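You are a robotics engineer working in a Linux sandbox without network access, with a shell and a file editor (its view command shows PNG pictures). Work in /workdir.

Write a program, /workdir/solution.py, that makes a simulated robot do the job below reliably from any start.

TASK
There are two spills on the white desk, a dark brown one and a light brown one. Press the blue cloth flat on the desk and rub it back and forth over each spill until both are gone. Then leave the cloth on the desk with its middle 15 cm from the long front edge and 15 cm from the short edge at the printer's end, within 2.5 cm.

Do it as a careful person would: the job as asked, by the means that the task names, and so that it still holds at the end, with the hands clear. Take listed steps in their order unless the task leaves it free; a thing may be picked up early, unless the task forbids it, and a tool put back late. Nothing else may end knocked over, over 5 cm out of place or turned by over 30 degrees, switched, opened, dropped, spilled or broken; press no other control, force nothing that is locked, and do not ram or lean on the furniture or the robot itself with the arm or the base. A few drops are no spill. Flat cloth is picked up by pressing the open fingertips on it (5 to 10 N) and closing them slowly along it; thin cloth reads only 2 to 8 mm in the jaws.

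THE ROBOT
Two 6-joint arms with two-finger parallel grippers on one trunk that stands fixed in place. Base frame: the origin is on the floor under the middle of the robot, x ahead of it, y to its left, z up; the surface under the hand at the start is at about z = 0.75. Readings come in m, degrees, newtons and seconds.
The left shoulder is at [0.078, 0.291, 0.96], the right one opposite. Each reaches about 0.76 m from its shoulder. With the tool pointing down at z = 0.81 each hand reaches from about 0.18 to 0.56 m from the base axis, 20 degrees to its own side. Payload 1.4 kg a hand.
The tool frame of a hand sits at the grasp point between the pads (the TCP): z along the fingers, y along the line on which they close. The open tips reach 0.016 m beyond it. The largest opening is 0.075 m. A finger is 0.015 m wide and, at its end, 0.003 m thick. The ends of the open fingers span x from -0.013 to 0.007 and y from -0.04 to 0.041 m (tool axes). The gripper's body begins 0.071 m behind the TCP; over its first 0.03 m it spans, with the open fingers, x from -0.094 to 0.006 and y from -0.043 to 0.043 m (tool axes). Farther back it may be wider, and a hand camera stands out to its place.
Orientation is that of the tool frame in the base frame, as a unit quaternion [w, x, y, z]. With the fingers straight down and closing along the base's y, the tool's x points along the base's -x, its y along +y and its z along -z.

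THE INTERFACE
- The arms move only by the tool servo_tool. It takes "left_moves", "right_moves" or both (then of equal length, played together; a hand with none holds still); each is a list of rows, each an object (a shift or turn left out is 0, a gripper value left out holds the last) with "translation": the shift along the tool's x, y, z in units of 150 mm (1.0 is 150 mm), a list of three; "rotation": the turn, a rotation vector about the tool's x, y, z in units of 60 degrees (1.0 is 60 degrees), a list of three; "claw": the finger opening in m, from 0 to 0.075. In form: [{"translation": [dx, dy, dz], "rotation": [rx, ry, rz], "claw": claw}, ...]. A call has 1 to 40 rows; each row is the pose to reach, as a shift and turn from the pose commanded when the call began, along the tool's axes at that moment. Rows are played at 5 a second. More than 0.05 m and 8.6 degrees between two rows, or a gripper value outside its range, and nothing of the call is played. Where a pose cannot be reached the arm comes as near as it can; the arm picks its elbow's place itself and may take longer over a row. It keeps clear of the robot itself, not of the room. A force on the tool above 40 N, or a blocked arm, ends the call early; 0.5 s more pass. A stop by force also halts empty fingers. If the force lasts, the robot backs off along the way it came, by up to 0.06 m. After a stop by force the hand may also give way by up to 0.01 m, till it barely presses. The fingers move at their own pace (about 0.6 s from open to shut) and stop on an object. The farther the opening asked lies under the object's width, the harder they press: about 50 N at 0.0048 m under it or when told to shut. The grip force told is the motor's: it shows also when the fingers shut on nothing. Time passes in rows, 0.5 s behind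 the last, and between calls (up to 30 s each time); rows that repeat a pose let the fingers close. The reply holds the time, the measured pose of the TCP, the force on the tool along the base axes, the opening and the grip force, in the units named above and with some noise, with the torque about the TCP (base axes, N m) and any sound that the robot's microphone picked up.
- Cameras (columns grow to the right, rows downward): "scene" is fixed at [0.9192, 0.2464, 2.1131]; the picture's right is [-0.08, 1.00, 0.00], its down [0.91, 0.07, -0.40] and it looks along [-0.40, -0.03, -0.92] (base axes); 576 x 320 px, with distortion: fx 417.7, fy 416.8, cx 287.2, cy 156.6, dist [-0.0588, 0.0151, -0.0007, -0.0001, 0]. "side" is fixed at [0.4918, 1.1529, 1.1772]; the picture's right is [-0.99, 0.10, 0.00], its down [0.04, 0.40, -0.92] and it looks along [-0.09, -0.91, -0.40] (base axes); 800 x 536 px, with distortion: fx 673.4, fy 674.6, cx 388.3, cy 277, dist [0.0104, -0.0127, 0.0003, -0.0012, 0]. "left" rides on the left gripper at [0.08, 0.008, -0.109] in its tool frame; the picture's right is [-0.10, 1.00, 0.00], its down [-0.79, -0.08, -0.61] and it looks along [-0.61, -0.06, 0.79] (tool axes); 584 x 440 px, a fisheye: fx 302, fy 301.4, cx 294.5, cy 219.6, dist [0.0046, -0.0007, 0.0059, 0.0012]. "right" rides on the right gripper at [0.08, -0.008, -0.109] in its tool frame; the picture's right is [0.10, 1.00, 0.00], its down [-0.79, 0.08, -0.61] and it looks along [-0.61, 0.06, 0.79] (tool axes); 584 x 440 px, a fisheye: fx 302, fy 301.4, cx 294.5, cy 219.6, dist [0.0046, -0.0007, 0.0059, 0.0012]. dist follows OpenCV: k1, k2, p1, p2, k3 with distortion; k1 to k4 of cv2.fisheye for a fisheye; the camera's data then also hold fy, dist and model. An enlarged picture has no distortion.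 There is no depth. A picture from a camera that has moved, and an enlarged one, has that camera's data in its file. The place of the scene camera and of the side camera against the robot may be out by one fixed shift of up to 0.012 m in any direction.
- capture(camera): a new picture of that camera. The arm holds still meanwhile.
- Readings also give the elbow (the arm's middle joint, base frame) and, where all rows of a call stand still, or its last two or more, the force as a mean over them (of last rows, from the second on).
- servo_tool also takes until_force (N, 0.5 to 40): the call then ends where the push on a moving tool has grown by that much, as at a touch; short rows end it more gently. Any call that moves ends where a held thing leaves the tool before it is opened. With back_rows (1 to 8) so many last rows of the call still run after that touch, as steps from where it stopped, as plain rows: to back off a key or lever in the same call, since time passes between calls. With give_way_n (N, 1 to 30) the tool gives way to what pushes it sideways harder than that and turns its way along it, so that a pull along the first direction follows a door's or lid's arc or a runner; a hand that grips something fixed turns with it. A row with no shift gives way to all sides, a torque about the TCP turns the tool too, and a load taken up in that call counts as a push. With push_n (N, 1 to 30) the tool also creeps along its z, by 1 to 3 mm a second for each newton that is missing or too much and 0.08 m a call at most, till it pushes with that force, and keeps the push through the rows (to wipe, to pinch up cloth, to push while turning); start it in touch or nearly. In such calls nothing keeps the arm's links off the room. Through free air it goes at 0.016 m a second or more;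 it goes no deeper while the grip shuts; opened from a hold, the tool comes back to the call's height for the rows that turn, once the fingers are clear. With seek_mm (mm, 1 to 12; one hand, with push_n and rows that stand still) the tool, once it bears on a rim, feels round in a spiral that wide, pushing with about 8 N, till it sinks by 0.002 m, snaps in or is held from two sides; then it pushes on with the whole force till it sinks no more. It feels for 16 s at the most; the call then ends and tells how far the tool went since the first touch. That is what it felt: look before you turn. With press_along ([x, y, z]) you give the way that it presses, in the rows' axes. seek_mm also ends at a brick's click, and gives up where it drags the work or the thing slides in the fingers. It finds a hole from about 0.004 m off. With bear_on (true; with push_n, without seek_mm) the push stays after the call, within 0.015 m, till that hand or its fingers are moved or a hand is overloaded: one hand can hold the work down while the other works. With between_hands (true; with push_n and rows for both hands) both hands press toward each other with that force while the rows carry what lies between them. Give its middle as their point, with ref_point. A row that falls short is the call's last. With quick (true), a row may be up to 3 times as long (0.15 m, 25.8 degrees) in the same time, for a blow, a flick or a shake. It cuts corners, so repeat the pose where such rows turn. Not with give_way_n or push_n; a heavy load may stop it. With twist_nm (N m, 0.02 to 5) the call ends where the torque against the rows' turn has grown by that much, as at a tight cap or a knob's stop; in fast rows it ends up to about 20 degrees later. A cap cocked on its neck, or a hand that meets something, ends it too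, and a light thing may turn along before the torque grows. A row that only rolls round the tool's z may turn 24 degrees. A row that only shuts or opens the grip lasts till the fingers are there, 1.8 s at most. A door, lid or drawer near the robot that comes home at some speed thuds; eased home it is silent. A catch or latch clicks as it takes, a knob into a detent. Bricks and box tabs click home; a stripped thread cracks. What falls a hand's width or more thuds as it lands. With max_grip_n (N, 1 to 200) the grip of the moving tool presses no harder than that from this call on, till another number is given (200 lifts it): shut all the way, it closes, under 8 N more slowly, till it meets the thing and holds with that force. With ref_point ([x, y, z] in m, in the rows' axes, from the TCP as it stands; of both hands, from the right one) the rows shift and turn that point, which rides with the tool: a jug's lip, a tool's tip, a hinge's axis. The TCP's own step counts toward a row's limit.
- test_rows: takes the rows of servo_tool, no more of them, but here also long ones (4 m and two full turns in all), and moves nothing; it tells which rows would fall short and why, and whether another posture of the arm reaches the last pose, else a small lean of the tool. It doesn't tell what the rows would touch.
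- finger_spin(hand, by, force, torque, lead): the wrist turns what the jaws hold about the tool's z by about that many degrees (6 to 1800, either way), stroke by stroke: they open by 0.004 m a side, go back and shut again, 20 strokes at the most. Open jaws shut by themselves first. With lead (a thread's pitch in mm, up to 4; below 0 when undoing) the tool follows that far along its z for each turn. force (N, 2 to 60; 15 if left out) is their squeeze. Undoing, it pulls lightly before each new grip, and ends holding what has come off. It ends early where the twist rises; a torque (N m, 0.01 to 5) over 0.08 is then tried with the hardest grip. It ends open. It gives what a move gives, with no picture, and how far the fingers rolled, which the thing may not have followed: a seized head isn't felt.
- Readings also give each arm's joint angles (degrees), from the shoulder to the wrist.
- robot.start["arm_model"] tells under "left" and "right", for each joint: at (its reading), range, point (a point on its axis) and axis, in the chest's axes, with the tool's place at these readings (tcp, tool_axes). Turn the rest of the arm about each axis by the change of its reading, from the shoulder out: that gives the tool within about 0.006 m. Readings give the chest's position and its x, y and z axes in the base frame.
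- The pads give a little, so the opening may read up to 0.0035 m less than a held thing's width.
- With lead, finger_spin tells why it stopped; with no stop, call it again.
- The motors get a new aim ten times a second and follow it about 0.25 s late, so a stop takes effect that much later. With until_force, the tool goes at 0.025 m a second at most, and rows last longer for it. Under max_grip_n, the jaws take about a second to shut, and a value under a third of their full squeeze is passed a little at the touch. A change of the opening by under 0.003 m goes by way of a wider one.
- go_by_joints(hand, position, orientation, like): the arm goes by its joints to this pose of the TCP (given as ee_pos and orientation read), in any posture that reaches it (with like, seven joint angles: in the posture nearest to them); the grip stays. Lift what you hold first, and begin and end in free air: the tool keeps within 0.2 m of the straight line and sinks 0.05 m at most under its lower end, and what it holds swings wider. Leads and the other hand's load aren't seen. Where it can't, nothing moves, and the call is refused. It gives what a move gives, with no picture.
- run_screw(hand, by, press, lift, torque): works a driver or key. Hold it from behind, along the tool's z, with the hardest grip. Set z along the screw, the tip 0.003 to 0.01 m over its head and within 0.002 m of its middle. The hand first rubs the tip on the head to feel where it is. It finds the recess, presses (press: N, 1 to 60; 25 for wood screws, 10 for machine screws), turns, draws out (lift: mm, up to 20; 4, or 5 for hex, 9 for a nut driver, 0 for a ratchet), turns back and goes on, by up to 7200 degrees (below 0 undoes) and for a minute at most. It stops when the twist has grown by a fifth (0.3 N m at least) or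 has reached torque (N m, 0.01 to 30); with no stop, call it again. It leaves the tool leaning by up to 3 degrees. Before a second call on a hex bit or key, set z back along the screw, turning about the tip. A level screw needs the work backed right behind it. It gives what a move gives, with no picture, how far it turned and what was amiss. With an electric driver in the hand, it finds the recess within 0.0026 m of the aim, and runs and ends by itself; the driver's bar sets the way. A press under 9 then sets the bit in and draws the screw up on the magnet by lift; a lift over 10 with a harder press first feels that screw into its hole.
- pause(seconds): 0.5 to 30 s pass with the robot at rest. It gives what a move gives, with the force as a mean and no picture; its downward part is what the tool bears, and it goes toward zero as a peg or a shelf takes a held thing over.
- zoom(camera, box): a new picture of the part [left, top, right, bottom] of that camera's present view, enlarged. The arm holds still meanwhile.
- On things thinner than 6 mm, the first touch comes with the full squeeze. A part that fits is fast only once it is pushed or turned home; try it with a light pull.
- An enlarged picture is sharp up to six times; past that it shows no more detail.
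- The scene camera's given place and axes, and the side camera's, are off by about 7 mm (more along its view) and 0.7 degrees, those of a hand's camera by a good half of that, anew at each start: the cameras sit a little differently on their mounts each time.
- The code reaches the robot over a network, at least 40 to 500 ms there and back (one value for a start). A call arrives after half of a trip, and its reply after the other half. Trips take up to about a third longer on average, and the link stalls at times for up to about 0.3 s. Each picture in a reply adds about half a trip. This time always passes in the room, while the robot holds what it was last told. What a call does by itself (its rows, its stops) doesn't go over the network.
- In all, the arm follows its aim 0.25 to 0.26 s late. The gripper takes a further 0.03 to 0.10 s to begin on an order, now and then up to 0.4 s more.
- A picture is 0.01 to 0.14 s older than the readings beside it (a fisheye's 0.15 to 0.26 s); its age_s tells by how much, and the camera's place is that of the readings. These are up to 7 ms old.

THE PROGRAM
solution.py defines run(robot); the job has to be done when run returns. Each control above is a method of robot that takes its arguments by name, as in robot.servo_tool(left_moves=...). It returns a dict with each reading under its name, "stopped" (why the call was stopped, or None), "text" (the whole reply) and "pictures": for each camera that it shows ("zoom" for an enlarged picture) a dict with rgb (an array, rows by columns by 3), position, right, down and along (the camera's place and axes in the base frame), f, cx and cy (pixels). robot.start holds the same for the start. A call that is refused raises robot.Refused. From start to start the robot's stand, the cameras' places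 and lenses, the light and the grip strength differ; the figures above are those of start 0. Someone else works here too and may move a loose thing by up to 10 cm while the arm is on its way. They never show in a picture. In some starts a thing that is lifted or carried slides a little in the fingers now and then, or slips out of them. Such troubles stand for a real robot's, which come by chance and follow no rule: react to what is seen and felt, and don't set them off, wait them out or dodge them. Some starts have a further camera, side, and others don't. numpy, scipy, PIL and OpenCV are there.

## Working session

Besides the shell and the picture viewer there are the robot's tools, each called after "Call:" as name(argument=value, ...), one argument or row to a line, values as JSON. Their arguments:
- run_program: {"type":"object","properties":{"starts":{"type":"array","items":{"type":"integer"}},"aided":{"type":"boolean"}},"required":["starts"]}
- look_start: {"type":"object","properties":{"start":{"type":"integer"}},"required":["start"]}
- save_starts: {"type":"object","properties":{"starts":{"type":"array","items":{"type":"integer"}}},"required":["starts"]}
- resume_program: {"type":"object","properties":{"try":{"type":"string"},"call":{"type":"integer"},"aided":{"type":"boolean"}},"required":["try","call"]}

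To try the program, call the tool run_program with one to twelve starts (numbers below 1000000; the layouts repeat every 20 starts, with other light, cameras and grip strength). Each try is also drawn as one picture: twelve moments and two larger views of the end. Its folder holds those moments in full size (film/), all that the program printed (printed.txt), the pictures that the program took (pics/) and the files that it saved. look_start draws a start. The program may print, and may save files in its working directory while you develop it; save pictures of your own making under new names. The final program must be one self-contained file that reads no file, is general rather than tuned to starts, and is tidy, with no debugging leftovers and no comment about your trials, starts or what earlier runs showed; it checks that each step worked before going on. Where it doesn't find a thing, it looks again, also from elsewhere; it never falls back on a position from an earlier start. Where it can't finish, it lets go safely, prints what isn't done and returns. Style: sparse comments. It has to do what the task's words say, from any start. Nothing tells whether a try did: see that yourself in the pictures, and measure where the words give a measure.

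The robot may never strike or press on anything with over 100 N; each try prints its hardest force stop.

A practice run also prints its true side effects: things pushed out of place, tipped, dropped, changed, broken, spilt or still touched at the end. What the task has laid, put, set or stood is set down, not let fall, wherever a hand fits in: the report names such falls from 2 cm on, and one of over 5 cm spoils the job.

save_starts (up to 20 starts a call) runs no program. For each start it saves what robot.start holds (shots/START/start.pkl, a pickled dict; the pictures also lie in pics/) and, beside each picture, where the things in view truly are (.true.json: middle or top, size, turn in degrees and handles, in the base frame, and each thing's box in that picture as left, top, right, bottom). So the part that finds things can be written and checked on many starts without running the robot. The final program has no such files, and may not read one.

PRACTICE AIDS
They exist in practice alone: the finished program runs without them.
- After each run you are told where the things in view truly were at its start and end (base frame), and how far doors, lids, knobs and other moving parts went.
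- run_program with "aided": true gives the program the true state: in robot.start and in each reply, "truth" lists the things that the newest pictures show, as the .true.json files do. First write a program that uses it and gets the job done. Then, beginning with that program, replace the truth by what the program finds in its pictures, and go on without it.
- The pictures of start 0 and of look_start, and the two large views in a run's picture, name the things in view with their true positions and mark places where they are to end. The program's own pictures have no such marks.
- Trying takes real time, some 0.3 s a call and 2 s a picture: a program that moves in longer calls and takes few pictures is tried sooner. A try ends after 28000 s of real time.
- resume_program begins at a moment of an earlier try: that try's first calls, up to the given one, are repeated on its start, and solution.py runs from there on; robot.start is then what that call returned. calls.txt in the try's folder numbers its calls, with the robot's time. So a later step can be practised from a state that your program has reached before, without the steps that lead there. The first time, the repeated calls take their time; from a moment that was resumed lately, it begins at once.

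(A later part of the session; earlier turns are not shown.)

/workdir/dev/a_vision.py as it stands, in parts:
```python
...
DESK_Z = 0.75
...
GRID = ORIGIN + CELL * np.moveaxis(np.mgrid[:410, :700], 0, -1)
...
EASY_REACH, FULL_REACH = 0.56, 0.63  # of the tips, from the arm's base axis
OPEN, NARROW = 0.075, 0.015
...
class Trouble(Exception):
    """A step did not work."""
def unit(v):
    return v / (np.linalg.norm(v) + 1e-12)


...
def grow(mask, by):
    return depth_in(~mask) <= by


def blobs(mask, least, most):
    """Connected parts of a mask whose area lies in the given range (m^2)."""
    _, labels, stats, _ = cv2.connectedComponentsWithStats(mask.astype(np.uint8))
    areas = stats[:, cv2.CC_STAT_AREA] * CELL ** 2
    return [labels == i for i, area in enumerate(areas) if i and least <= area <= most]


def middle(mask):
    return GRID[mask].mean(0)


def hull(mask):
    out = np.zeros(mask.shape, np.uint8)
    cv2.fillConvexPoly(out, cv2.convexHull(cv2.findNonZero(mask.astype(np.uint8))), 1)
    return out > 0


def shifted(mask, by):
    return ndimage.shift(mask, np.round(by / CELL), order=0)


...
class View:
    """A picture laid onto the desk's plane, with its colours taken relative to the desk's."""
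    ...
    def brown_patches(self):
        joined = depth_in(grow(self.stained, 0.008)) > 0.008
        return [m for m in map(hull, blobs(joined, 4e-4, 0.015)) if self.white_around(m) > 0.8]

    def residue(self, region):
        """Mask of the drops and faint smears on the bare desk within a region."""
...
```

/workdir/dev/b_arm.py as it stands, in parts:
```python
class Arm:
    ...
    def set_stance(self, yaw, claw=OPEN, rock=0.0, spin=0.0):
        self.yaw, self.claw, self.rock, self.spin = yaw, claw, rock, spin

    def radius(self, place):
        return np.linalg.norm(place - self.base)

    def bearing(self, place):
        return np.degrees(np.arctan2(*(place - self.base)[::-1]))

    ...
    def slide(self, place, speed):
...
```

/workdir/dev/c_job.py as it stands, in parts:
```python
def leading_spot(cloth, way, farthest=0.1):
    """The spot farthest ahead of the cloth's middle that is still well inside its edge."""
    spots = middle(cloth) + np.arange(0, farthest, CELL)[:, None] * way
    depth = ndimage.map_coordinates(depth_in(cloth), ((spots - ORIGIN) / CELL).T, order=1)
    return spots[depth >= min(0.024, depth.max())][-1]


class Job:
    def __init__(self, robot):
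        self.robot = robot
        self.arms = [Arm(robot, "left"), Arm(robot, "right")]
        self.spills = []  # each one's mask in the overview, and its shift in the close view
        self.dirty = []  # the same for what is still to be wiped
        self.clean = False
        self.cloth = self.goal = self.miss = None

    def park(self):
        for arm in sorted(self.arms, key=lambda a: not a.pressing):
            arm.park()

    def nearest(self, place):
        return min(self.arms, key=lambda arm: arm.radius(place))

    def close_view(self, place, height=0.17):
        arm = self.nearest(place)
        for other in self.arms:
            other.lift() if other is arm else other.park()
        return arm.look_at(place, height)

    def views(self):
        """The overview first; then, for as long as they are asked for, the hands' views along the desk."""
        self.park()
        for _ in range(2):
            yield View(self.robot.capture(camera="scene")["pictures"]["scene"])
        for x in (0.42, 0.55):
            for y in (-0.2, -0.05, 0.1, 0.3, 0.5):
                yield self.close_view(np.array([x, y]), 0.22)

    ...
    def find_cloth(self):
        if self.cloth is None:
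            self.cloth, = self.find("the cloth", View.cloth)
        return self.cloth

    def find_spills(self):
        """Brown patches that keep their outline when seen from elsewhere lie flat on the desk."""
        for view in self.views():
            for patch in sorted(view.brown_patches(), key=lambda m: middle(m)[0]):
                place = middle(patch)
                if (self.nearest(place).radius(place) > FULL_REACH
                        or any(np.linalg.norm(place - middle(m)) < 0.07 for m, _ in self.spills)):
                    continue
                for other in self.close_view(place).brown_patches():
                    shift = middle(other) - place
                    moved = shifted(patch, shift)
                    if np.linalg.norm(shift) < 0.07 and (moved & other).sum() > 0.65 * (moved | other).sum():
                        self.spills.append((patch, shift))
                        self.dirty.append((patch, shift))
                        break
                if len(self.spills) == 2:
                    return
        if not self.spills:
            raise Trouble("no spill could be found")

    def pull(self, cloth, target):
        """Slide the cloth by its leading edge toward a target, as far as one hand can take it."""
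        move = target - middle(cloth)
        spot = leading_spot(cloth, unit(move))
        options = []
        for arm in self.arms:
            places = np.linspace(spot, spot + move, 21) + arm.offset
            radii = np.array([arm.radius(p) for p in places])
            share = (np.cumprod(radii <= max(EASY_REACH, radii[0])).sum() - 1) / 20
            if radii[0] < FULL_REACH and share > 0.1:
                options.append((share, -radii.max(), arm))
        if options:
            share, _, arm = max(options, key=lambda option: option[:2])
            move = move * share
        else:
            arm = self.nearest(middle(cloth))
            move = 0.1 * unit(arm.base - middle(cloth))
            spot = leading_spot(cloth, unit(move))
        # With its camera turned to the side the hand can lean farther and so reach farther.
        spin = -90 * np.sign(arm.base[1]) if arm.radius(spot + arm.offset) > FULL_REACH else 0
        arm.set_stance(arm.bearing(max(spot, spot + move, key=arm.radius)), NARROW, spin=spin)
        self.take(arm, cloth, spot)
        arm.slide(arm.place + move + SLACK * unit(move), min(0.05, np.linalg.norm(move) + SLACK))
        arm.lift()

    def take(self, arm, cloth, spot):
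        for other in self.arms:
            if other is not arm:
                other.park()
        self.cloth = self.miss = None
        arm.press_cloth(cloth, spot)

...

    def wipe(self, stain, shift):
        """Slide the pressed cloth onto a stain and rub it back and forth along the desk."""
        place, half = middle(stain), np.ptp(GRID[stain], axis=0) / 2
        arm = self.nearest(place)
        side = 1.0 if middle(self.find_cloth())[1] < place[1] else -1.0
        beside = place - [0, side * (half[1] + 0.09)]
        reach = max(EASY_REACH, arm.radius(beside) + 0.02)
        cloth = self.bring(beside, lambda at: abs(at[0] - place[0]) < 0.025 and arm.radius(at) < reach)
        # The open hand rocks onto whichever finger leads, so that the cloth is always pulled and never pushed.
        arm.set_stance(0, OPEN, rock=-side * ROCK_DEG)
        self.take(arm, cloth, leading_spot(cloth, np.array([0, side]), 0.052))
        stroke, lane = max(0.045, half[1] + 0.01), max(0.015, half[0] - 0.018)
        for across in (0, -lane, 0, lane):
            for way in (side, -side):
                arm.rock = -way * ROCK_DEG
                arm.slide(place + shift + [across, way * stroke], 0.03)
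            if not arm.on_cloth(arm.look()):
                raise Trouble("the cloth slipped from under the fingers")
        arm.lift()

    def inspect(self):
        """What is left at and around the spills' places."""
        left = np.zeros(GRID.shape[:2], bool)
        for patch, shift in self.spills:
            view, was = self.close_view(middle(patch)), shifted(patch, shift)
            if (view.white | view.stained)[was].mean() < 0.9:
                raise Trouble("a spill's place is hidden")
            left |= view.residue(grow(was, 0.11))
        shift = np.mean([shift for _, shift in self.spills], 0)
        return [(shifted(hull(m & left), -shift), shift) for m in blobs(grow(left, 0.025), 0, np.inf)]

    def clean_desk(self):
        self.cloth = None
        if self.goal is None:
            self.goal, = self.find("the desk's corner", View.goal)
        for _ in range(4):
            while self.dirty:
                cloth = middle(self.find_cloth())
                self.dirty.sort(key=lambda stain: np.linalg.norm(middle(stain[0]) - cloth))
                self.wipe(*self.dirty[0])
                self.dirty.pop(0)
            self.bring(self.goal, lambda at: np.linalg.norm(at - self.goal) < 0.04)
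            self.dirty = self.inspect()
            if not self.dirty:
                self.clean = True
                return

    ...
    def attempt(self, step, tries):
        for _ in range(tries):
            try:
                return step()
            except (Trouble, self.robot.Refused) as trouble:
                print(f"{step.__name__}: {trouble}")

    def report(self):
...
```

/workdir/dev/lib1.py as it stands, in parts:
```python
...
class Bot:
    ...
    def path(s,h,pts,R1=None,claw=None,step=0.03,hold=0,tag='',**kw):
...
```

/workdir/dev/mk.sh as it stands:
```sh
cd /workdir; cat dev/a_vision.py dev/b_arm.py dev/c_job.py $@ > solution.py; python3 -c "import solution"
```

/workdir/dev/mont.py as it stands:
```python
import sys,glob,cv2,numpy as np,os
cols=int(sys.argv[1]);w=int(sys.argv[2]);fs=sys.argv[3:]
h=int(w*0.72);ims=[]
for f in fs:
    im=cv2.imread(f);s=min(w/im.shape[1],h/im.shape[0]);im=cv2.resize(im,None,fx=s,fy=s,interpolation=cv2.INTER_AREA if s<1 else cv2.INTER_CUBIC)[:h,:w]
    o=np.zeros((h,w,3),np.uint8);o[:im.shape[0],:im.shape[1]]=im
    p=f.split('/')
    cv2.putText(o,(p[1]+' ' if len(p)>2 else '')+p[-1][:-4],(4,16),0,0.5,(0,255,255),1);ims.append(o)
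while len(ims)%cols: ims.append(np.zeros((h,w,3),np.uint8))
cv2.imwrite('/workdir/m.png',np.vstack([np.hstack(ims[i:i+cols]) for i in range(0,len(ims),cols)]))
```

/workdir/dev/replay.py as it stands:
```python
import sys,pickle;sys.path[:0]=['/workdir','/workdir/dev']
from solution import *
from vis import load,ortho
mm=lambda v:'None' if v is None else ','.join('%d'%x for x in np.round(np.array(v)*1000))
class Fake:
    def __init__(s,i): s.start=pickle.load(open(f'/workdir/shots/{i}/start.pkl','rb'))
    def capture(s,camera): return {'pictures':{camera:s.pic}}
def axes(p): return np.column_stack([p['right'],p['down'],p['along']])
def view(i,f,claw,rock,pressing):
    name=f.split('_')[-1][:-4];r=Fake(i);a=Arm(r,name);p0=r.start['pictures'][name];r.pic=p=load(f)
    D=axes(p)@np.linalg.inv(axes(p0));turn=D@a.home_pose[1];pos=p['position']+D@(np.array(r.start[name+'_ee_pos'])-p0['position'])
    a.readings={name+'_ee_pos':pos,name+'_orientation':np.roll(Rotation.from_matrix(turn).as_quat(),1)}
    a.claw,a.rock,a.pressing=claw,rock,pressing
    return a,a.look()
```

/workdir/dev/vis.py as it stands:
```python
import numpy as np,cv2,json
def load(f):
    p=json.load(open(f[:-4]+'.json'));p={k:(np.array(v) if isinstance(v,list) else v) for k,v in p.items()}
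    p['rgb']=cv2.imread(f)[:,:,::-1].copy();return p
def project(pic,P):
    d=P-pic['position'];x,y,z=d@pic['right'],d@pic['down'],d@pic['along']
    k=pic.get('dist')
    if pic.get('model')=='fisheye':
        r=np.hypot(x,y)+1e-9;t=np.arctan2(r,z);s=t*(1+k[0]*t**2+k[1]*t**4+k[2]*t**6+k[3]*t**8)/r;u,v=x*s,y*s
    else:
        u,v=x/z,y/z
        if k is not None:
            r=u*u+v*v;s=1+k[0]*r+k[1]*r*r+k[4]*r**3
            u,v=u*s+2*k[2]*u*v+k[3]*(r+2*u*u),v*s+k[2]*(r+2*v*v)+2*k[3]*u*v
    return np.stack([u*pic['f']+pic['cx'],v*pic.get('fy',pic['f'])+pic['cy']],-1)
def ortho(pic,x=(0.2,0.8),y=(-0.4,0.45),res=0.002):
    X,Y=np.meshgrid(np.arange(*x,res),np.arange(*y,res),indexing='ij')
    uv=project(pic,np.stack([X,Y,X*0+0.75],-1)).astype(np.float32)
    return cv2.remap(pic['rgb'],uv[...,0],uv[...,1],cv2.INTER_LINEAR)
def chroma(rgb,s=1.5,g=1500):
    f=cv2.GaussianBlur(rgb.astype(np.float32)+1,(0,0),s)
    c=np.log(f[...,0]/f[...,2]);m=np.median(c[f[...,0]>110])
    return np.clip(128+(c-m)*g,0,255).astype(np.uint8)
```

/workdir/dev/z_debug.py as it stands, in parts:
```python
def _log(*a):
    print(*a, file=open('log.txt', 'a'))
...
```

```bash
cd /workdir && for r in 009_start2 010_start16; do sed -n '3,/^goal/p' runs/$r/log.txt | cut -c1-100; done; cat > /tmp/t1.py <<'E'
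import sys,glob;sys.path.insert(0,'/workdir/dev')
from replay import *
out=[]
for r in ['009_start2','010_start16','010_start11']:
    p=load(sorted(glob.glob(f'runs/{r}/pics/*_scene.png'))[1]);v=View(p)
    o=ortho(p,(0.14,0.14+0.8199),(-0.6,0.7999))
    m=np.zeros_like(o);m[v.white]=200;m[v.blue]=(0,0,255);m[v.stained]=(200,100,0)
    b=np.dstack([np.clip(100+v.brown*500,0,255).astype(np.uint8)]*3)
    out.append(cv2.resize(np.hstack([a[110:170,275:430] for a in (o,m,b)]),None,fx=3,fy=3,interpolation=cv2.INTER_NEAREST))
cv2.imwrite('m.png',np.vstack(out)[:,:,::-1])
E
python3 /tmp/t1.py
```

```text
brown_patches ['430,26 a28', '435,212 a20', '621,200 a21']
hover l t9 want 382,61 at 380,63,920 F-0.4 | 638,-122 o1.0 y5
brown_patches ['424,17 a29', '425,192 a25', '845,-327 a6']
hover l t11 want 376,226 at 377,225,918 F1.2 | 638,-122 o1.0 y5
brown_patches ['420,204 a34', '424,28 a28']
hover l t13 want 473,226 at 473,226,921 F-2.3 | 638,-122 o1.0 y5
brown_patches ['428,27 a26', '427,198 a26']
brown_patches ['430,26 a29', '621,200 a22']
hover l t15 want 473,226 at 473,226,921 F-2.0 | 638,-122 o1.0 y5
brown_patches ['428,27 a27', '427,198 a26']
hover l t18 want 270,450 at 273,454,947 F1.9 | 638,-122 o1.0 y5
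hover r t21 want 362,-216 at 362,-214,970 F1.6 | 638,-122 o1.0 y5
brown_patches ['413,195 a33', '422,20 a29', '618,242 a9']
hover r t24 want 270,-450 at 269,-447,952 F1.4 | 638,-122 o1.0 y5
hover l t26 want 355,212 at 354,212,918 F-1.8 | 638,-122 o1.0 y5
brown_patches ['420,204 a34', '424,27 a27']
hover l t29 want 270,450 at 270,445,948 F-1.6 | 638,-122 o1.0 y5
goal 441,-159
brown_patches ['418,19 a29', '426,209 a22', '616,192 a21']
hover l t9 want 371,56 at 371,56,923 F-2.3 
brown_patches ['428,5 a31', '429,186 a30']
hover l t11 want 368,224 at 367,224,918 F-0.3 
brown_patches ['429,195 a38', '432,9 a31']
hover l t12 want 472,220 at 471,220,922 F-0.2 
brown_patches ['429,13 a30', '429,195 a32']
brown_patches ['417,21 a30', '616,192 a21']
hover l t14 want 472,220 at 471,221,923 F-1.8 
brown_patches ['429,13 a30', '429,195 a32']
hover l t16 want 270,450 at 271,451,951 F1.9 
hover r t19 want 362,-216 at 362,-218,971 F-2.4 
brown_patches ['429,232 a40', '433,40 a33', '653,294 a5']
hover r t21 want 270,-450 at 270,-449,952 F-0.3 
hover l t23 want 370,243 at 366,243,920 F-3.1 
brown_patches ['433,9 a31', '431,195 a38']
hover l t26 want 270,450 at 270,447,951 F-2.3 
goal 423,-172
```

View /workdir/m.png

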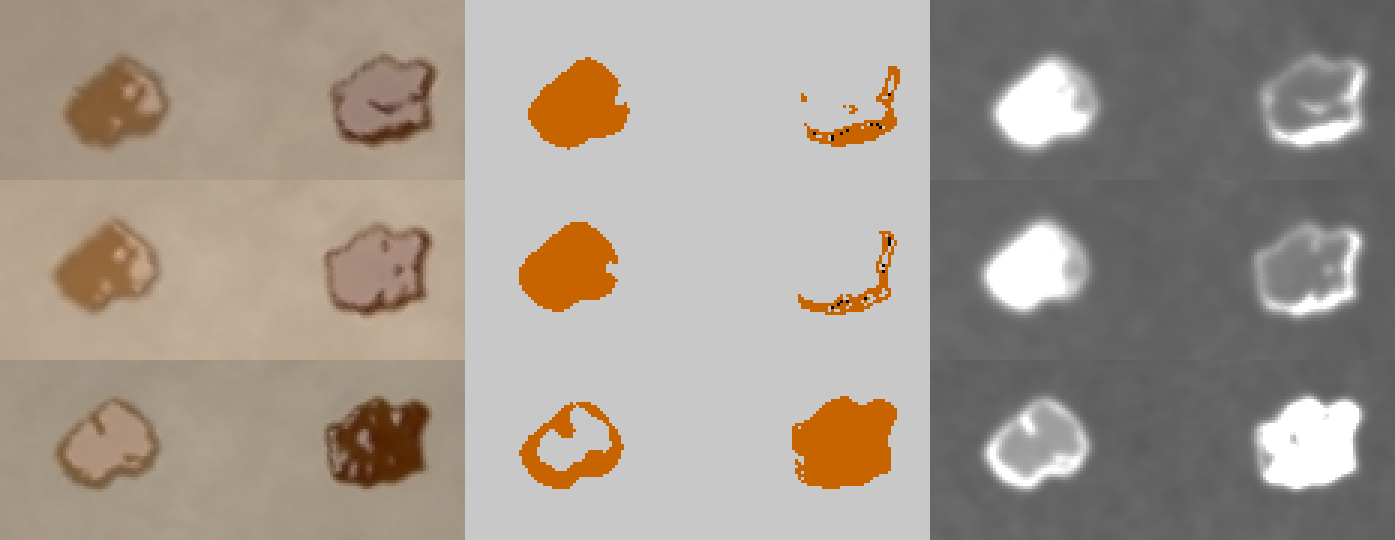

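```bash
cd /workdir && python3 - <<'E'
c=open('dev/c_job.py').read()
c=c.replace('''        self.spills = []  # each one's mask in the overview, and its shift in the close view
        self.dirty = []  # the same for what is still to be wiped
''','''        self.spills, self.dirty = [], []  # masks, as the nearest hand sees them
''')
old=c[c.index('    def find_spills'):c.index('    def pull(')]
c=c.replace(old,'''    def is_known(self, patch):
        return any(np.linalg.norm(middle(patch) - middle(spill)) < 0.07 for spill in self.spills)

    def confirm_spill(self, patch):
        """A brown patch that keeps its outline when seen from elsewhere lies flat on the desk."""
        for other in self.close_view(middle(patch)).brown_patches():
            shift = middle(other) - middle(patch)
            moved = shifted(patch, shift)
            same = np.linalg.norm(shift) < 0.07 and (moved & other).sum() > 0.65 * (moved | other).sum()
            if same and not self.is_known(other):
                if not self.spills:
                    self.nearest(middle(patch)).offset = shift
                self.spills.append(other)
                self.dirty.append(other)
                return

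    def find_spills(self):
        for view in self.views():
            for patch in sorted(view.brown_patches(), key=lambda m: middle(m)[0]):
                if self.nearest(middle(patch)).radius(middle(patch)) < FULL_REACH and not self.is_known(patch):
                    self.confirm_spill(patch)
                if len(self.spills) == 2:
                    return
        raise Trouble("a spill could not be found")

''')
c=c.replace("def wipe(self, stain, shift):","def wipe(self, stain):")
c=c.replace("beside = place - [0, side","beside = place - arm.offset - [0, side")
c=c.replace("abs(at[0] - place[0]) < 0.025","abs(at[0] - beside[0]) < 0.025")
c=c.replace("place + shift + [across","place + [across")
old=c[c.index('        for patch, shift in self.spills:'):c.index('    def clean_desk')]
c=c.replace(old,'''        for spill in self.spills:
            view = self.close_view(middle(spill))
            if (view.white | view.stained)[spill].mean() < 0.9:
                raise Trouble("a spill's place is hidden")
            left |= view.residue((np.abs(GRID - middle(spill)) < [0.11, 0.16]).all(2))
        return [hull(m & left) for m in blobs(grow(left, 0.025), 0, np.inf)]

''')
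c=c.replace("middle(stain[0])","middle(stain)").replace("self.wipe(*self.dirty[0])","self.wipe(self.dirty[0])")
open('dev/c_job.py','w').write(c)
import pickle
key={round(float(pickle.load(open(f'shots/{i}/start.pkl','rb'))['pictures']['scene']['f']),1):i for i in (15,19,21,24,20,22)}
open('dev/z_stress.py','w').write(f'''
_KEY = {key}
_run = run
def run(robot):
    n = _KEY.get(round(float(robot.start['pictures']['scene']['f']), 1))
    job = Job(robot)
    move = {{21: (0.095, 0.02), 24: (0.02, 0.095), 20: (-0.07, 0.07)}}.get(n)
    if move:
        move = np.array(move); cloth = job.find_cloth(); arm = job.arms[1]
        spot = leading_spot(cloth, unit(arm.base - middle(cloth))) if n != 20 else leading_spot(cloth, unit(move))
        arm.set_stance(arm.bearing(spot), NARROW, spin=90 if n != 20 else 0)
        try:
            job.take(arm, cloth, spot); arm.slide(arm.place + move, 0.04)
        except Trouble as t:
            print('prelude', t)
        job.park(); job.cloth = None; arm.offset = np.zeros(2); _log('PRELUDE DONE')
    if n == 19:
        init = View.__init__
        def blind(self, pic, level=DESK_Z, hidden=None):
            init(self, dict(pic, rgb=pic['rgb'] * 0) if hidden is None else pic, level, hidden)
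        View.__init__ = blind
    if n == 22:
        fc, fake = Job.find_cloth, [np.array([-0.03, -0.035]), np.array([-0.02, 0.095])]
        def stale(self):
            if self.cloth is None and fake:
                self.cloth = shifted(fc(self), fake.pop())
            return fc(self)
        Job.find_cloth = stale
    job.attempt(job.find_spills, 2)
    job.attempt(job.clean_desk, 6)
    job.attempt(job.leave_cloth, 4)
    job.attempt(job.park, 3)
    job.report()
''')
print(key)
E
sh dev/mk.sh dev/z_debug.py dev/z_stress.py
```

```text
{360.8: 15, 263.6: 19, 417.7: 21, 247.4: 24, 368.3: 20, 255.7: 22}
```

Call:
run_program(
  starts=[15,19,21,24,20,22],
  aided=true,
)

```text
start 15: the program ran to its end; ended at 209 s after 103 calls; force stops 0; side effects: none; picture: runs/011_start15/film.png
truly, at the start (base frame, m): cleaning cloth middle [0.688, -0.122, 0.751], its own corners [[0.599, -0.05, 0.751], [0.616, -0.207, 0.751], [0.773, -0.192, 0.751], [0.756, -0.036, 0.751]], 100% lying open; desk right end top [0.52, 0.18, 0.75], turned -90.0 degrees; rubber stamp middle [0.665, 0.195, 0.789], turned -85.0 degrees; index card middle [0.638, 0.325, 0.751], turned -87.0 degrees; ink pad middle [0.748, 0.162, 0.758], turned -90.0 degrees; hole punch lever middle [0.74, 0.306, 0.808], turned to -0.0 degrees (shut 0.0, open 16.0); spray bottle trigger middle [0.714, -0.269, 0.975], turned to -0.0 degrees (shut 0.0, open 20.0); hole punch middle [0.75, 0.305, 0.769], turned -98.0 degrees
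truly, at the end (base frame, m): cleaning cloth middle [0.481, -0.165, 0.751], its own corners [[0.477, -0.056, 0.751], [0.389, -0.143, 0.751], [0.465, -0.276, 0.751], [0.577, -0.17, 0.751]], 89% lying open; desk right end top [0.52, 0.18, 0.75], turned -90.0 degrees; stapler arm middle [0.67, 0.468, 0.791], turned to -0.0 degrees (shut 0.0, open 9.0); index card middle [0.638, 0.325, 0.751], turned -87.0 degrees; stapler middle [0.67, 0.47, 0.766], turned -76.0 degrees
truly, parts that move: hole punch lever turns from 0 (shut) to 16 (open) degrees: -0 at the start, -0 to -0 on the way, -0 at the end; spray bottle trigger turns from 0 (shut) to 20 (open) degrees: -0 at the start, -0 to -0 on the way, -0 at the end; stapler arm turns from 0 (shut) to 9 (open) degrees: -0 at the start, -0 to -0 on the way, -0 at the end; printer toner door turns from 0 (shut) to 88 (open) degrees: -0 at the start, -0 to -0 on the way, -0 at the end; top drawer unit drawer slides from 0 (shut) to 455 (open) mm: 0 at the start, 0 to 0 on the way, 0 at the end; ink pad lid turns from 0 (shut) to 180 (open) degrees: 180 at the start, 180 to 180 on the way, 180 at the end; printer power button slides from 0 (shut) to 2 (open) mm: -0 at the start, -0 to -0 on the way, -0 at the end; printer paper drawer slides from 0 (shut) to 320 (open) mm: 0 at the start, 0 to 0 on the way, 0 at the end
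No trace is left where the cloth wiped.
The cloth's middle lies 2 mm from its place.

start 19: the program ran to its end; ended at 446 s after 260 calls; force stops 0; side effects: none; picture: runs/011_start19/film.png
truly, at the start (base frame, m): cleaning cloth middle [0.638, -0.122, 0.751], its own corners [[0.549, -0.05, 0.751], [0.566, -0.207, 0.751], [0.723, -0.192, 0.751], [0.706, -0.036, 0.751]], 100% lying open; desk right end top [0.47, 0.18, 0.75], turned -90.0 degrees; rubber stamp middle [0.615, 0.195, 0.789], turned -85.0 degrees; index card middle [0.588, 0.325, 0.751], turned -87.0 degrees; ink pad middle [0.698, 0.162, 0.758], turned -90.0 degrees; hole punch lever middle [0.69, 0.306, 0.808], turned to -0.0 degrees (shut 0.0, open 16.0); spray bottle trigger middle [0.664, -0.269, 0.975], turned to -0.0 degrees (shut 0.0, open 20.0); hole punch middle [0.7, 0.305, 0.769], turned -98.0 degrees; stapler arm middle [0.62, 0.469, 0.791], turned to -0.0 degrees (shut 0.0, open 9.0); stapler middle [0.62, 0.47, 0.766], turned -76.0 degrees; ink pad lid middle [0.772, 0.162, 0.753], turned to 180.0 degrees (shut 0.0, open 180.0)
truly, at the end (base frame, m): cleaning cloth middle [0.343, -0.312, 0.723], its own corners [[0.384, -0.235, 0.751], [0.265, -0.281, 0.751], [0.296, -0.318, 0.642], [0.418, -0.314, 0.689]], 42% lying open; desk right end top [0.47, 0.18, 0.75], turned -90.0 degrees; stapler arm middle [0.62, 0.469, 0.791], turned to -0.0 degrees (shut 0.0, open 9.0); index card middle [0.588, 0.325, 0.751], turned -87.0 degrees; stapler middle [0.62, 0.47, 0.766], turned -76.0 degrees; spray bottle trigger middle [0.664, -0.269, 0.975], turned to -0.0 degrees (shut 0.0, open 20.0)
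truly, parts that move: hole punch lever turns from 0 (shut) to 16 (open) degrees: -0 at the start, -0 to -0 on the way, -0 at the end; spray bottle trigger turns from 0 (shut) to 20 (open) degrees: -0 at the start, -0 to -0 on the way, -0 at the end; stapler arm turns from 0 (shut) to 9 (open) degrees: -0 at the start, -0 to -0 on the way, -0 at the end; ink pad lid turns from 0 (shut) to 180 (open) degrees: 180 at the start, 180 to 180 on the way, 180 at the end; printer toner door turns from 0 (shut) to 88 (open) degrees: -0 at the start, -0 to -0 on the way, -0 at the end; top drawer unit drawer slides from 0 (shut) to 455 (open) mm: 0 at the start, 0 to 0 on the way, 0 at the end; printer power button slides from 0 (shut) to 2 (open) mm: -0 at the start, -0 to -0 on the way, -0 at the end; printer paper drawer slides from 0 (shut) to 320 (open) mm: 0 at the start, 0 to 0 on the way, 0 at the end
leave_cloth: the cloth by the desk's corner could not be found
leave_cloth: the cloth by the desk's corner could not be found
leave_cloth: the cloth by the desk's corner could not be found
leave_cloth: the cloth by the desk's corner could not be found
No trace is left where the cloth wiped.
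Not done: the cloth is not known to lie at its place.

start 21: the program crashed; ended at 215 s after 112 calls; force stops 0; side effects: none; picture: runs/011_start21/film.png
truly, at the start (base frame, m): cleaning cloth middle [0.688, -0.122, 0.751], its own corners [[0.599, -0.05, 0.751], [0.616, -0.207, 0.751], [0.773, -0.192, 0.751], [0.756, -0.036, 0.751]], 100% lying open; desk right end top [0.52, 0.18, 0.75], turned -90.0 degrees; rubber stamp middle [0.665, 0.195, 0.789], turned -85.0 degrees; spray bottle trigger middle [0.714, -0.269, 0.975], turned to -0.0 degrees (shut 0.0, open 20.0); index card middle [0.638, 0.325, 0.751], turned -87.0 degrees; spray bottle middle [0.75, -0.275, 0.885], turned -10.0 degrees; ink pad middle [0.748, 0.162, 0.758], turned -90.0 degrees; hole punch lever middle [0.74, 0.306, 0.808], turned to -0.0 degrees (shut 0.0, open 16.0)
truly, at the end (base frame, m): cleaning cloth middle [0.481, -0.155, 0.751], its own corners [[0.494, -0.045, 0.751], [0.382, -0.144, 0.751], [0.475, -0.266, 0.751], [0.575, -0.149, 0.751]], 90% lying open; desk right end top [0.52, 0.18, 0.75], turned -90.0 degrees; rubber stamp middle [0.665, 0.195, 0.789], turned -85.0 degrees; index card middle [0.638, 0.325, 0.751], turned -87.0 degrees; ink pad middle [0.748, 0.162, 0.758], turned -90.0 degrees; hole punch lever middle [0.74, 0.306, 0.808], turned to -0.0 degrees (shut 0.0, open 16.0)
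truly, parts that move: spray bottle trigger turns from 0 (shut) to 20 (open) degrees: -0 at the start, -0 to -0 on the way, -0 at the end; hole punch lever turns from 0 (shut) to 16 (open) degrees: -0 at the start, -0 to -0 on the way, -0 at the end; stapler arm turns from 0 (shut) to 9 (open) degrees: -0 at the start, -0 to -0 on the way, -0 at the end; printer toner door turns from 0 (shut) to 88 (open) degrees: -0 at the start, -0 to -0 on the way, -0 at the end; ink pad lid turns from 0 (shut) to 180 (open) degrees: 180 at the start, 180 to 180 on the way, 180 at the end; top drawer unit drawer slides from 0 (shut) to 455 (open) mm: 0 at the start, 0 to 0 on the way, 0 at the end; printer power button slides from 0 (shut) to 2 (open) mm: -0 at the start, -0 to -0 on the way, -0 at the end; printer paper drawer slides from 0 (shut) to 320 (open) mm: 0 at the start, 0 to 0 on the way, 0 at the end
Traceback (most recent call last):
  File "solution.py", line 627, in run
    job.attempt(job.clean_desk, 6)
    ~~~~~~~~~~~^^^^^^^^^^^^^^^^^^^
  File "solution.py", line 550, in attempt
    return step()
  File "solution.py", line 534, in clean_desk
    self.dirty = self.inspect()
                 ~~~~~~~~~~~~^^
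  File "solution.py", line 588, in g
    r = f(self, *a, **k); _log(name, show(self, r, *a)); return r
                                     ~~~~^^^^^^^^^^^^^
  File "solution.py", line 597, in <lambda>
    _wrap(Job, 'inspect', lambda s, r, *a: [_mm(middle(m)) + ' a%.1f' % (m.sum() * .04) for m, _ in r])
                                                                                            ^^^^
ValueError: too many values to unpack (expected 2)

start 24: the program ran to its end; ended at 228 s after 109 calls; force stops 0; side effects: none; picture: runs/011_start24/film.png
truly, at the start (base frame, m): cleaning cloth middle [0.688, -0.122, 0.751], its own corners [[0.599, -0.05, 0.751], [0.616, -0.207, 0.751], [0.773, -0.192, 0.751], [0.756, -0.036, 0.751]], 100% lying open; desk right end top [0.52, 0.18, 0.75], turned -90.0 degrees; spray bottle trigger middle [0.714, -0.269, 0.975], turned to -0.0 degrees (shut 0.0, open 20.0); spray bottle middle [0.75, -0.275, 0.885], turned -10.0 degrees; rubber stamp middle [0.665, 0.195, 0.789], turned -85.0 degrees; index card middle [0.638, 0.325, 0.751], turned -87.0 degrees
truly, at the end (base frame, m): cleaning cloth middle [0.479, -0.168, 0.751], its own corners [[0.512, -0.062, 0.751], [0.395, -0.112, 0.751], [0.432, -0.264, 0.751], [0.575, -0.203, 0.751]], 93% lying open; desk right end top [0.52, 0.18, 0.75], turned -90.0 degrees; stapler arm middle [0.67, 0.468, 0.791], turned to -0.0 degrees (shut 0.0, open 9.0); index card middle [0.638, 0.325, 0.751], turned -87.0 degrees
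truly, parts that move: spray bottle trigger turns from 0 (shut) to 20 (open) degrees: -0 at the start, -0 to -0 on the way, -0 at the end; stapler arm turns from 0 (shut) to 9 (open) degrees: -0 at the start, -0 to -0 on the way, -0 at the end; printer toner door turns from 0 (shut) to 88 (open) degrees: -0 at the start, -0 to -0 on the way, -0 at the end; top drawer unit drawer slides from 0 (shut) to 455 (open) mm: 0 at the start, 0 to 0 on the way, 0 at the end; ink pad lid turns from 0 (shut) to 180 (open) degrees: 180 at the start, 180 to 180 on the way, 180 at the end; printer power button slides from 0 (shut) to 2 (open) mm: -0 at the start, -0 to -0 on the way, -0 at the end; printer paper drawer slides from 0 (shut) to 320 (open) mm: 0 at the start, 0 to 0 on the way, 0 at the end; middle drawer unit drawer slides from 0 (shut) to 455 (open) mm: 0 at the start, 0 to 0 on the way, 0 at the end
No trace is left where the cloth wiped.
The cloth's middle lies 1 mm from its place.

start 20: the program ran to its end; ended at 226 s after 115 calls; force stops 0; side effects: none; picture: runs/011_start20/film.png
truly, at the start (base frame, m): cleaning cloth middle [0.638, -0.072, 0.751], its own corners [[0.549, 0.0, 0.751], [0.566, -0.157, 0.751], [0.723, -0.142, 0.751], [0.706, 0.014, 0.751]], 100% lying open; desk right end top [0.47, 0.23, 0.75], turned -90.0 degrees; rubber stamp middle [0.615, 0.245, 0.789], turned -85.0 degrees; index card middle [0.588, 0.375, 0.751], turned -87.0 degrees; ink pad middle [0.698, 0.212, 0.758], turned -90.0 degrees; hole punch lever middle [0.69, 0.356, 0.808], turned to -0.0 degrees (shut 0.0, open 16.0); spray bottle trigger middle [0.664, -0.219, 0.975], turned to -0.0 degrees (shut 0.0, open 20.0); hole punch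 middle [0.7, 0.355, 0.769], turned -98.0 degrees
truly, at the end (base frame, m): cleaning cloth middle [0.427, -0.12, 0.752], its own corners [[0.418, -0.014, 0.751], [0.34, -0.098, 0.751], [0.41, -0.228, 0.767], [0.515, -0.125, 0.751]], 78% lying open; desk right end top [0.47, 0.23, 0.75], turned -90.0 degrees; index card middle [0.588, 0.375, 0.751], turned -87.0 degrees; stapler arm middle [0.62, 0.519, 0.791], turned to -0.0 degrees (shut 0.0, open 9.0); stapler middle [0.62, 0.52, 0.766], turned -76.0 degrees; rubber stamp middle [0.615, 0.245, 0.789], turned -85.0 degrees
truly, parts that move: hole punch lever turns from 0 (shut) to 16 (open) degrees: -0 at the start, -0 to -0 on the way, -0 at the end; spray bottle trigger turns from 0 (shut) to 20 (open) degrees: -0 at the start, -0 to -0 on the way, -0 at the end; stapler arm turns from 0 (shut) to 9 (open) degrees: -0 at the start, -0 to -0 on the way, -0 at the end; printer toner door turns from 0 (shut) to 88 (open) degrees: -0 at the start, -0 to -0 on the way, -0 at the end; ink pad lid turns from 0 (shut) to 180 (open) degrees: 180 at the start, 180 to 180 on the way, 180 at the end; top drawer unit drawer slides from 0 (shut) to 455 (open) mm: 0 at the start, 0 to 0 on the way, 0 at the end; printer power button slides from 0 (shut) to 2 (open) mm: -0 at the start, -0 to -0 on the way, -0 at the end; printer paper drawer slides from 0 (shut) to 320 (open) mm: 0 at the start, 0 to 0 on the way, 0 at the end
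No trace is left where the cloth wiped.
The cloth's middle lies 3 mm from its place.

start 22: the program ran to its end; ended at 184 s after 90 calls; force stops 0; side effects: none; picture: runs/011_start22/film.png
truly, at the start (base frame, m): cleaning cloth middle [0.638, -0.122, 0.751], its own corners [[0.549, -0.05, 0.751], [0.566, -0.207, 0.751], [0.723, -0.192, 0.751], [0.706, -0.036, 0.751]], 100% lying open; desk right end top [0.47, 0.18, 0.75], turned -90.0 degrees; spray bottle trigger middle [0.664, -0.269, 0.975], turned to -0.0 degrees (shut 0.0, open 20.0); rubber stamp middle [0.615, 0.195, 0.789], turned -85.0 degrees
truly, at the end (base frame, m): cleaning cloth middle [0.423, -0.17, 0.752], its own corners [[0.347, -0.125, 0.751], [0.394, -0.274, 0.751], [0.521, -0.187, 0.751], [0.429, -0.065, 0.751]], 87% lying open; desk right end top [0.47, 0.18, 0.75], turned -90.0 degrees; stapler arm middle [0.62, 0.469, 0.791], turned to -0.0 degrees (shut 0.0, open 9.0); index card middle [0.588, 0.325, 0.751], turned -87.0 degrees; stapler middle [0.62, 0.47, 0.766], turned -76.0 degrees; spray bottle trigger middle [0.664, -0.269, 0.975], turned to -0.0 degrees (shut 0.0, open 20.0)
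truly, parts that move: spray bottle trigger turns from 0 (shut) to 20 (open) degrees: -0 at the start, -0 to -0 on the way, -0 at the end; stapler arm turns from 0 (shut) to 9 (open) degrees: -0 at the start, -0 to -0 on the way, -0 at the end; hole punch lever turns from 0 (shut) to 16 (open) degrees: -0 at the start, -0 to -0 on the way, -0 at the end; ink pad lid turns from 0 (shut) to 180 (open) degrees: 180 at the start, 180 to 180 on the way, 180 at the end; printer toner door turns from 0 (shut) to 88 (open) degrees: -0 at the start, -0 to -0 on the way, -0 at the end; top drawer unit drawer slides from 0 (shut) to 455 (open) mm: 0 at the start, 0 to 0 on the way, 0 at the end; printer power button slides from 0 (shut) to 2 (open) mm: -0 at the start, -0 to -0 on the way, -0 at the end; printer paper drawer slides from 0 (shut) to 320 (open) mm: 0 at the start, 0 to 0 on the way, 0 at the end
clean_desk: the cloth is not where it was seen
clean_desk: the cloth is not where it was seen
No trace is left where the cloth wiped.
The cloth's middle lies 1 mm from its place.
```

```bash
cd /workdir && sed -i "s/for m, _ in r\]/for m in r]/" dev/z_debug.py; grep -E '^(goal|cloth) [0-9]|^slide r|^press r' runs/011_start19/log.txt | cut -c1-80 | head -24; echo; grep -vE '^hover|^brown' runs/011_start21/log.txt | cut -c1-80; echo; grep -vE '^hover|^brown' runs/011_start24/log.txt | cut -c1-80 | head -18
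```

```text
goal 281,-183
cloth 622,-130 a238
press r t40 want 578,-122 at 577,-124,750 F8.5 | 640,-122 o1.0 y5
slide r t48 want 358,-109 at 358,-106,751 F6.8 | 424,-103 o1.0 y6
cloth 412,-111 a247
cloth 390,-34 a217
cloth 394,141 a198
press r t186 want 387,96 at 387,94,754 F6.0 | 412,155 o0.88 y-147
slide r t196 want 273,-233 at 277,-237,750 F4.9 | 291,-161 o0.52 y-106
cloth 289,-162 a118
goal 285,-183
cloth 290,-162 a118
goal 405,-448
press r t244 want 296,-182 at 291,-183,751 F2.0 | 288,-162 o0.53 y-108
press r t249 want 288,-174 at 286,-177,751 F7.7 | 288,-162 o0.54 y-107
slide r t258 want 404,-464 at 399,-472,738 F1.5 | 325,-301 o0.48 y-96
goal 294,-183
cloth 300,-285 a124
goal 404,-448
press r t284 want 321,-309 at 314,-307,750 F3.1 | 325,-301 o0.48 y-96
slide r t290 want 428,-476 at 426,-483,739 F1.5 | 343,-312 o0.42 y-61
goal 282,-184
goal 404,-448
goal 426,-180

cloth 696,-123 a256
shift_of -2,12
press r t14 want 640,-126 at 642,-126,756 F6.7 | 689,-122 o1.0 y5
shift_of -6,12
slide r t18 want 735,-106 at 740,-101,762 F7.9 | 782,-100 o1.0 y-2
PRELUDE DONE
goal 490,-168
cloth None
cloth None
cloth 801,-87 a275
shift_of -8,-2
press r t42 want 737,-105 at 739,-101,761 F7.3 | 783,-99 o1.0 y-2
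shift_of -18,-2
press r t48 want 726,-109 at 728,-106,762 F6.2 | 783,-99 o1.0 y-2
shift_of -18,-2
slide r t51 want 625,-138 at 628,-138,756 F3.9 | 684,-132 o1.0 y-2
cloth 690,-133 a254
shift_of 2,4
press r t65 want 637,-120 at 637,-123,752 F6.9 | 683,-132 o1.0 y-3
shift_of 0,4
slide r t71 want 426,-83 at 423,-79,751 F5.8 | 471,-94 o1.0 y-9
cloth 480,-96 a250
shift_of -16,6
press l t83 want 464,-77 at 460,-73,755 F7.6 | 471,-95 o1.0 y-9
shift_of -8,4
press l t87 want 477,-84 at 472,-78,754 F7.5 | 471,-94 o1.0 y-9
shift_of -8,2
slide l t95 want 464,78 at 472,80,754 F5.8 | 479,59 o0.95 y3
slide l t99 want 464,-12 at 462,-27,754 F6.3 | 471,-38 o1.0 y1
slide l t103 want 449,78 at 459,78,754 F5.5 | 465,59 o0.95 y2
slide l t108 want 449,-12 at 444,-23,754 F5.9 | 453,-32 o1.0 y-1
slide l t112 want 464,78 at 471,80,754 F6.5 | 463,61 o0.92 y-13
slide l t116 want 464,-12 at 461,-24,754 F6.8 | 455,-32 o1.0 y-21
slide l t121 want 479,78 at 487,80,754 F5.8 | 474,64 o0.92 y-20
slide l t125 want 479,-12 at 474,-24,754 F3.8 | 465,-30 o1.0 y-30
cloth 473,-34 a239
shift_of -14,6
press l t138 want 459,-14 at 455,-10,755 F6.1 | 465,-31 o1.0 y-30
shift_of -8,4
press l t142 want 468,-21 at 465,-17,755 F6.3 | 465,-31 o1.0 y-30
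shift_of -10,2
slide l t154 want 458,251 at 465,253,753 F6.4 | 458,234 o0.91 y-39
slide l t158 want 458,161 at 456,152,753 F5.5 | 451,149 o0.9 y-43
slide l t162 want 443,251 at 452,256,753 F6.6 | 448,237 o0.87 y-32
slide l t167 want 443,161 at 440,152,753 F5.6 | 440,152 o0.88 y-29
slide l t171 want 458,251 at 459,261,753 F6.1 | 452,237 o0.73 y-25
slide l t175 want 458,161 at 456,152,753 F5.3 | 442,157 o0.9 y-48
slide l t180 want 473,251 at 475,258,753 F7.0 | 464,238 o0.68 y-35
slide l t184 want 473,161 at 471,152,754 F5.9 | 455,164 o0.9 y-57
cloth 461,159 a212
shift_of -4,12
press r t196 want 463,108 at 461,105,754 F6.8 | 455,165 o0.9 y-57
shift_of -6,8
slide r t206 want 492,-225 at 495,-226,750 F5.4 | 481,-156 o0.9 y-53
cloth 488,-159 a210

cloth 685,-135 a258
shift_of 4,10
press r t15 want 635,-139 at 633,-139,752 F7.5 | 689,-122 o1.0 y5
shift_of 4,10
slide r t19 want 655,-44 at 654,-29,755 F7.9 | 705,-50 o1.0 y-27
PRELUDE DONE
goal 476,-183
cloth 701,-63 a255
shift_of -2,12
press r t44 want 632,-70 at 630,-71,750 F5.7 | 706,-50 o1.0 y-25
shift_of 0,8
slide r t52 want 400,-136 at 402,-134,750 F7.2 | 483,-120 o1.0 y-31
cloth 479,-135 a253
shift_of -4,14
press r t64 want 475,-108 at 472,-108,757 F6.1 | 482,-121 o1.0 y-31
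shift_of 0,18
slide r t71 want 474,45 at 472,53,756 F5.8 | 466,35 o0.98 y-43
slide r t75 want 474,-47 at 480,-55,755 F6.3 | 470,-63 o1.0 y-50
```

```bash
cd /workdir && R=runs/011_start21/pics; L=($(ls $R/*_left.png)); S=($(ls $R/*_scene.png)); n=${#L[@]}; Q=($(ls runs/011_start19/pics/*_right.png)); T=($(ls runs/011_start20/pics/*_right.png)); python3 dev/mont.py 3 500 ${S[4]} ${L[n-3]} ${L[n-2]} ${L[n-1]} ${Q[2]} ${T[-2]}; grep -vE '^hover|^brown|^shift' runs/011_start20/log.txt | cut -c1-80 | tail -32
```

```text
slide l t71 want 417,101 at 423,105,756 F7.3 | 412,94 o0.9 y-2
slide l t76 want 417,11 at 413,-1,757 F6.5 | 406,2 o1.0 y-9
slide l t80 want 402,101 at 408,104,755 F6.5 | 395,94 o0.93 y-8
slide l t85 want 402,11 at 399,0,757 F5.0 | 389,3 o1.0 y-15
slide l t89 want 417,101 at 422,105,755 F7.5 | 398,97 o0.91 y-19
slide l t94 want 417,11 at 413,1,757 F5.2 | 393,6 o1.0 y-29
slide l t98 want 432,101 at 437,105,755 F6.2 | 406,100 o0.91 y-30
slide l t103 want 432,11 at 428,0,757 F4.8 | 402,8 o1.0 y-39
cloth 396,9 a239
press l t116 want 410,57 at 408,61,752 F6.3 | 402,8 o1.0 y-39
slide l t120 want 445,171 at 446,172,752 F5.6 | 411,118 o0.98 y-67
cloth 403,119 a232
press l t132 want 455,103 at 452,105,751 F5.5 | 410,118 o0.98 y-67
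slide l t134 want 487,103 at 488,106,752 F5.4 | 435,115 o0.93 y-58
cloth 428,114 a222
press l t146 want 428,115 at 425,120,756 F7.3 | 435,115 o0.94 y-58
slide l t154 want 422,285 at 427,291,755 F7.0 | 424,272 o0.89 y-71
slide l t158 want 422,193 at 419,186,756 F5.8 | 418,189 o0.88 y-64
slide l t163 want 407,285 at 410,292,755 F7.0 | 412,275 o0.89 y-68
slide l t167 want 407,193 at 404,187,756 F6.4 | 408,194 o0.85 y-53
slide l t172 want 422,285 at 420,294,755 F5.8 | 417,281 o0.78 y-57
slide l t176 want 422,193 at 420,186,757 F6.0 | 417,190 o0.82 y-56
slide l t180 want 437,285 at 435,294,756 F5.9 | 428,282 o0.76 y-58
slide l t185 want 437,193 at 434,186,757 F5.7 | 428,189 o0.78 y-59
cloth 423,193 a185
press r t198 want 432,155 at 433,157,762 F7.4 | 428,190 o0.78 y-59
press r t203 want 426,139 at 425,141,761 F5.1 | 428,189 o0.78 y-58
slide r t212 want 431,-175 at 432,-178,752 F6.8 | 427,-120 o0.78 y-55
cloth 424,-117 a182
inspect []
cloth 424,-117 a183
goal 427,-116
```

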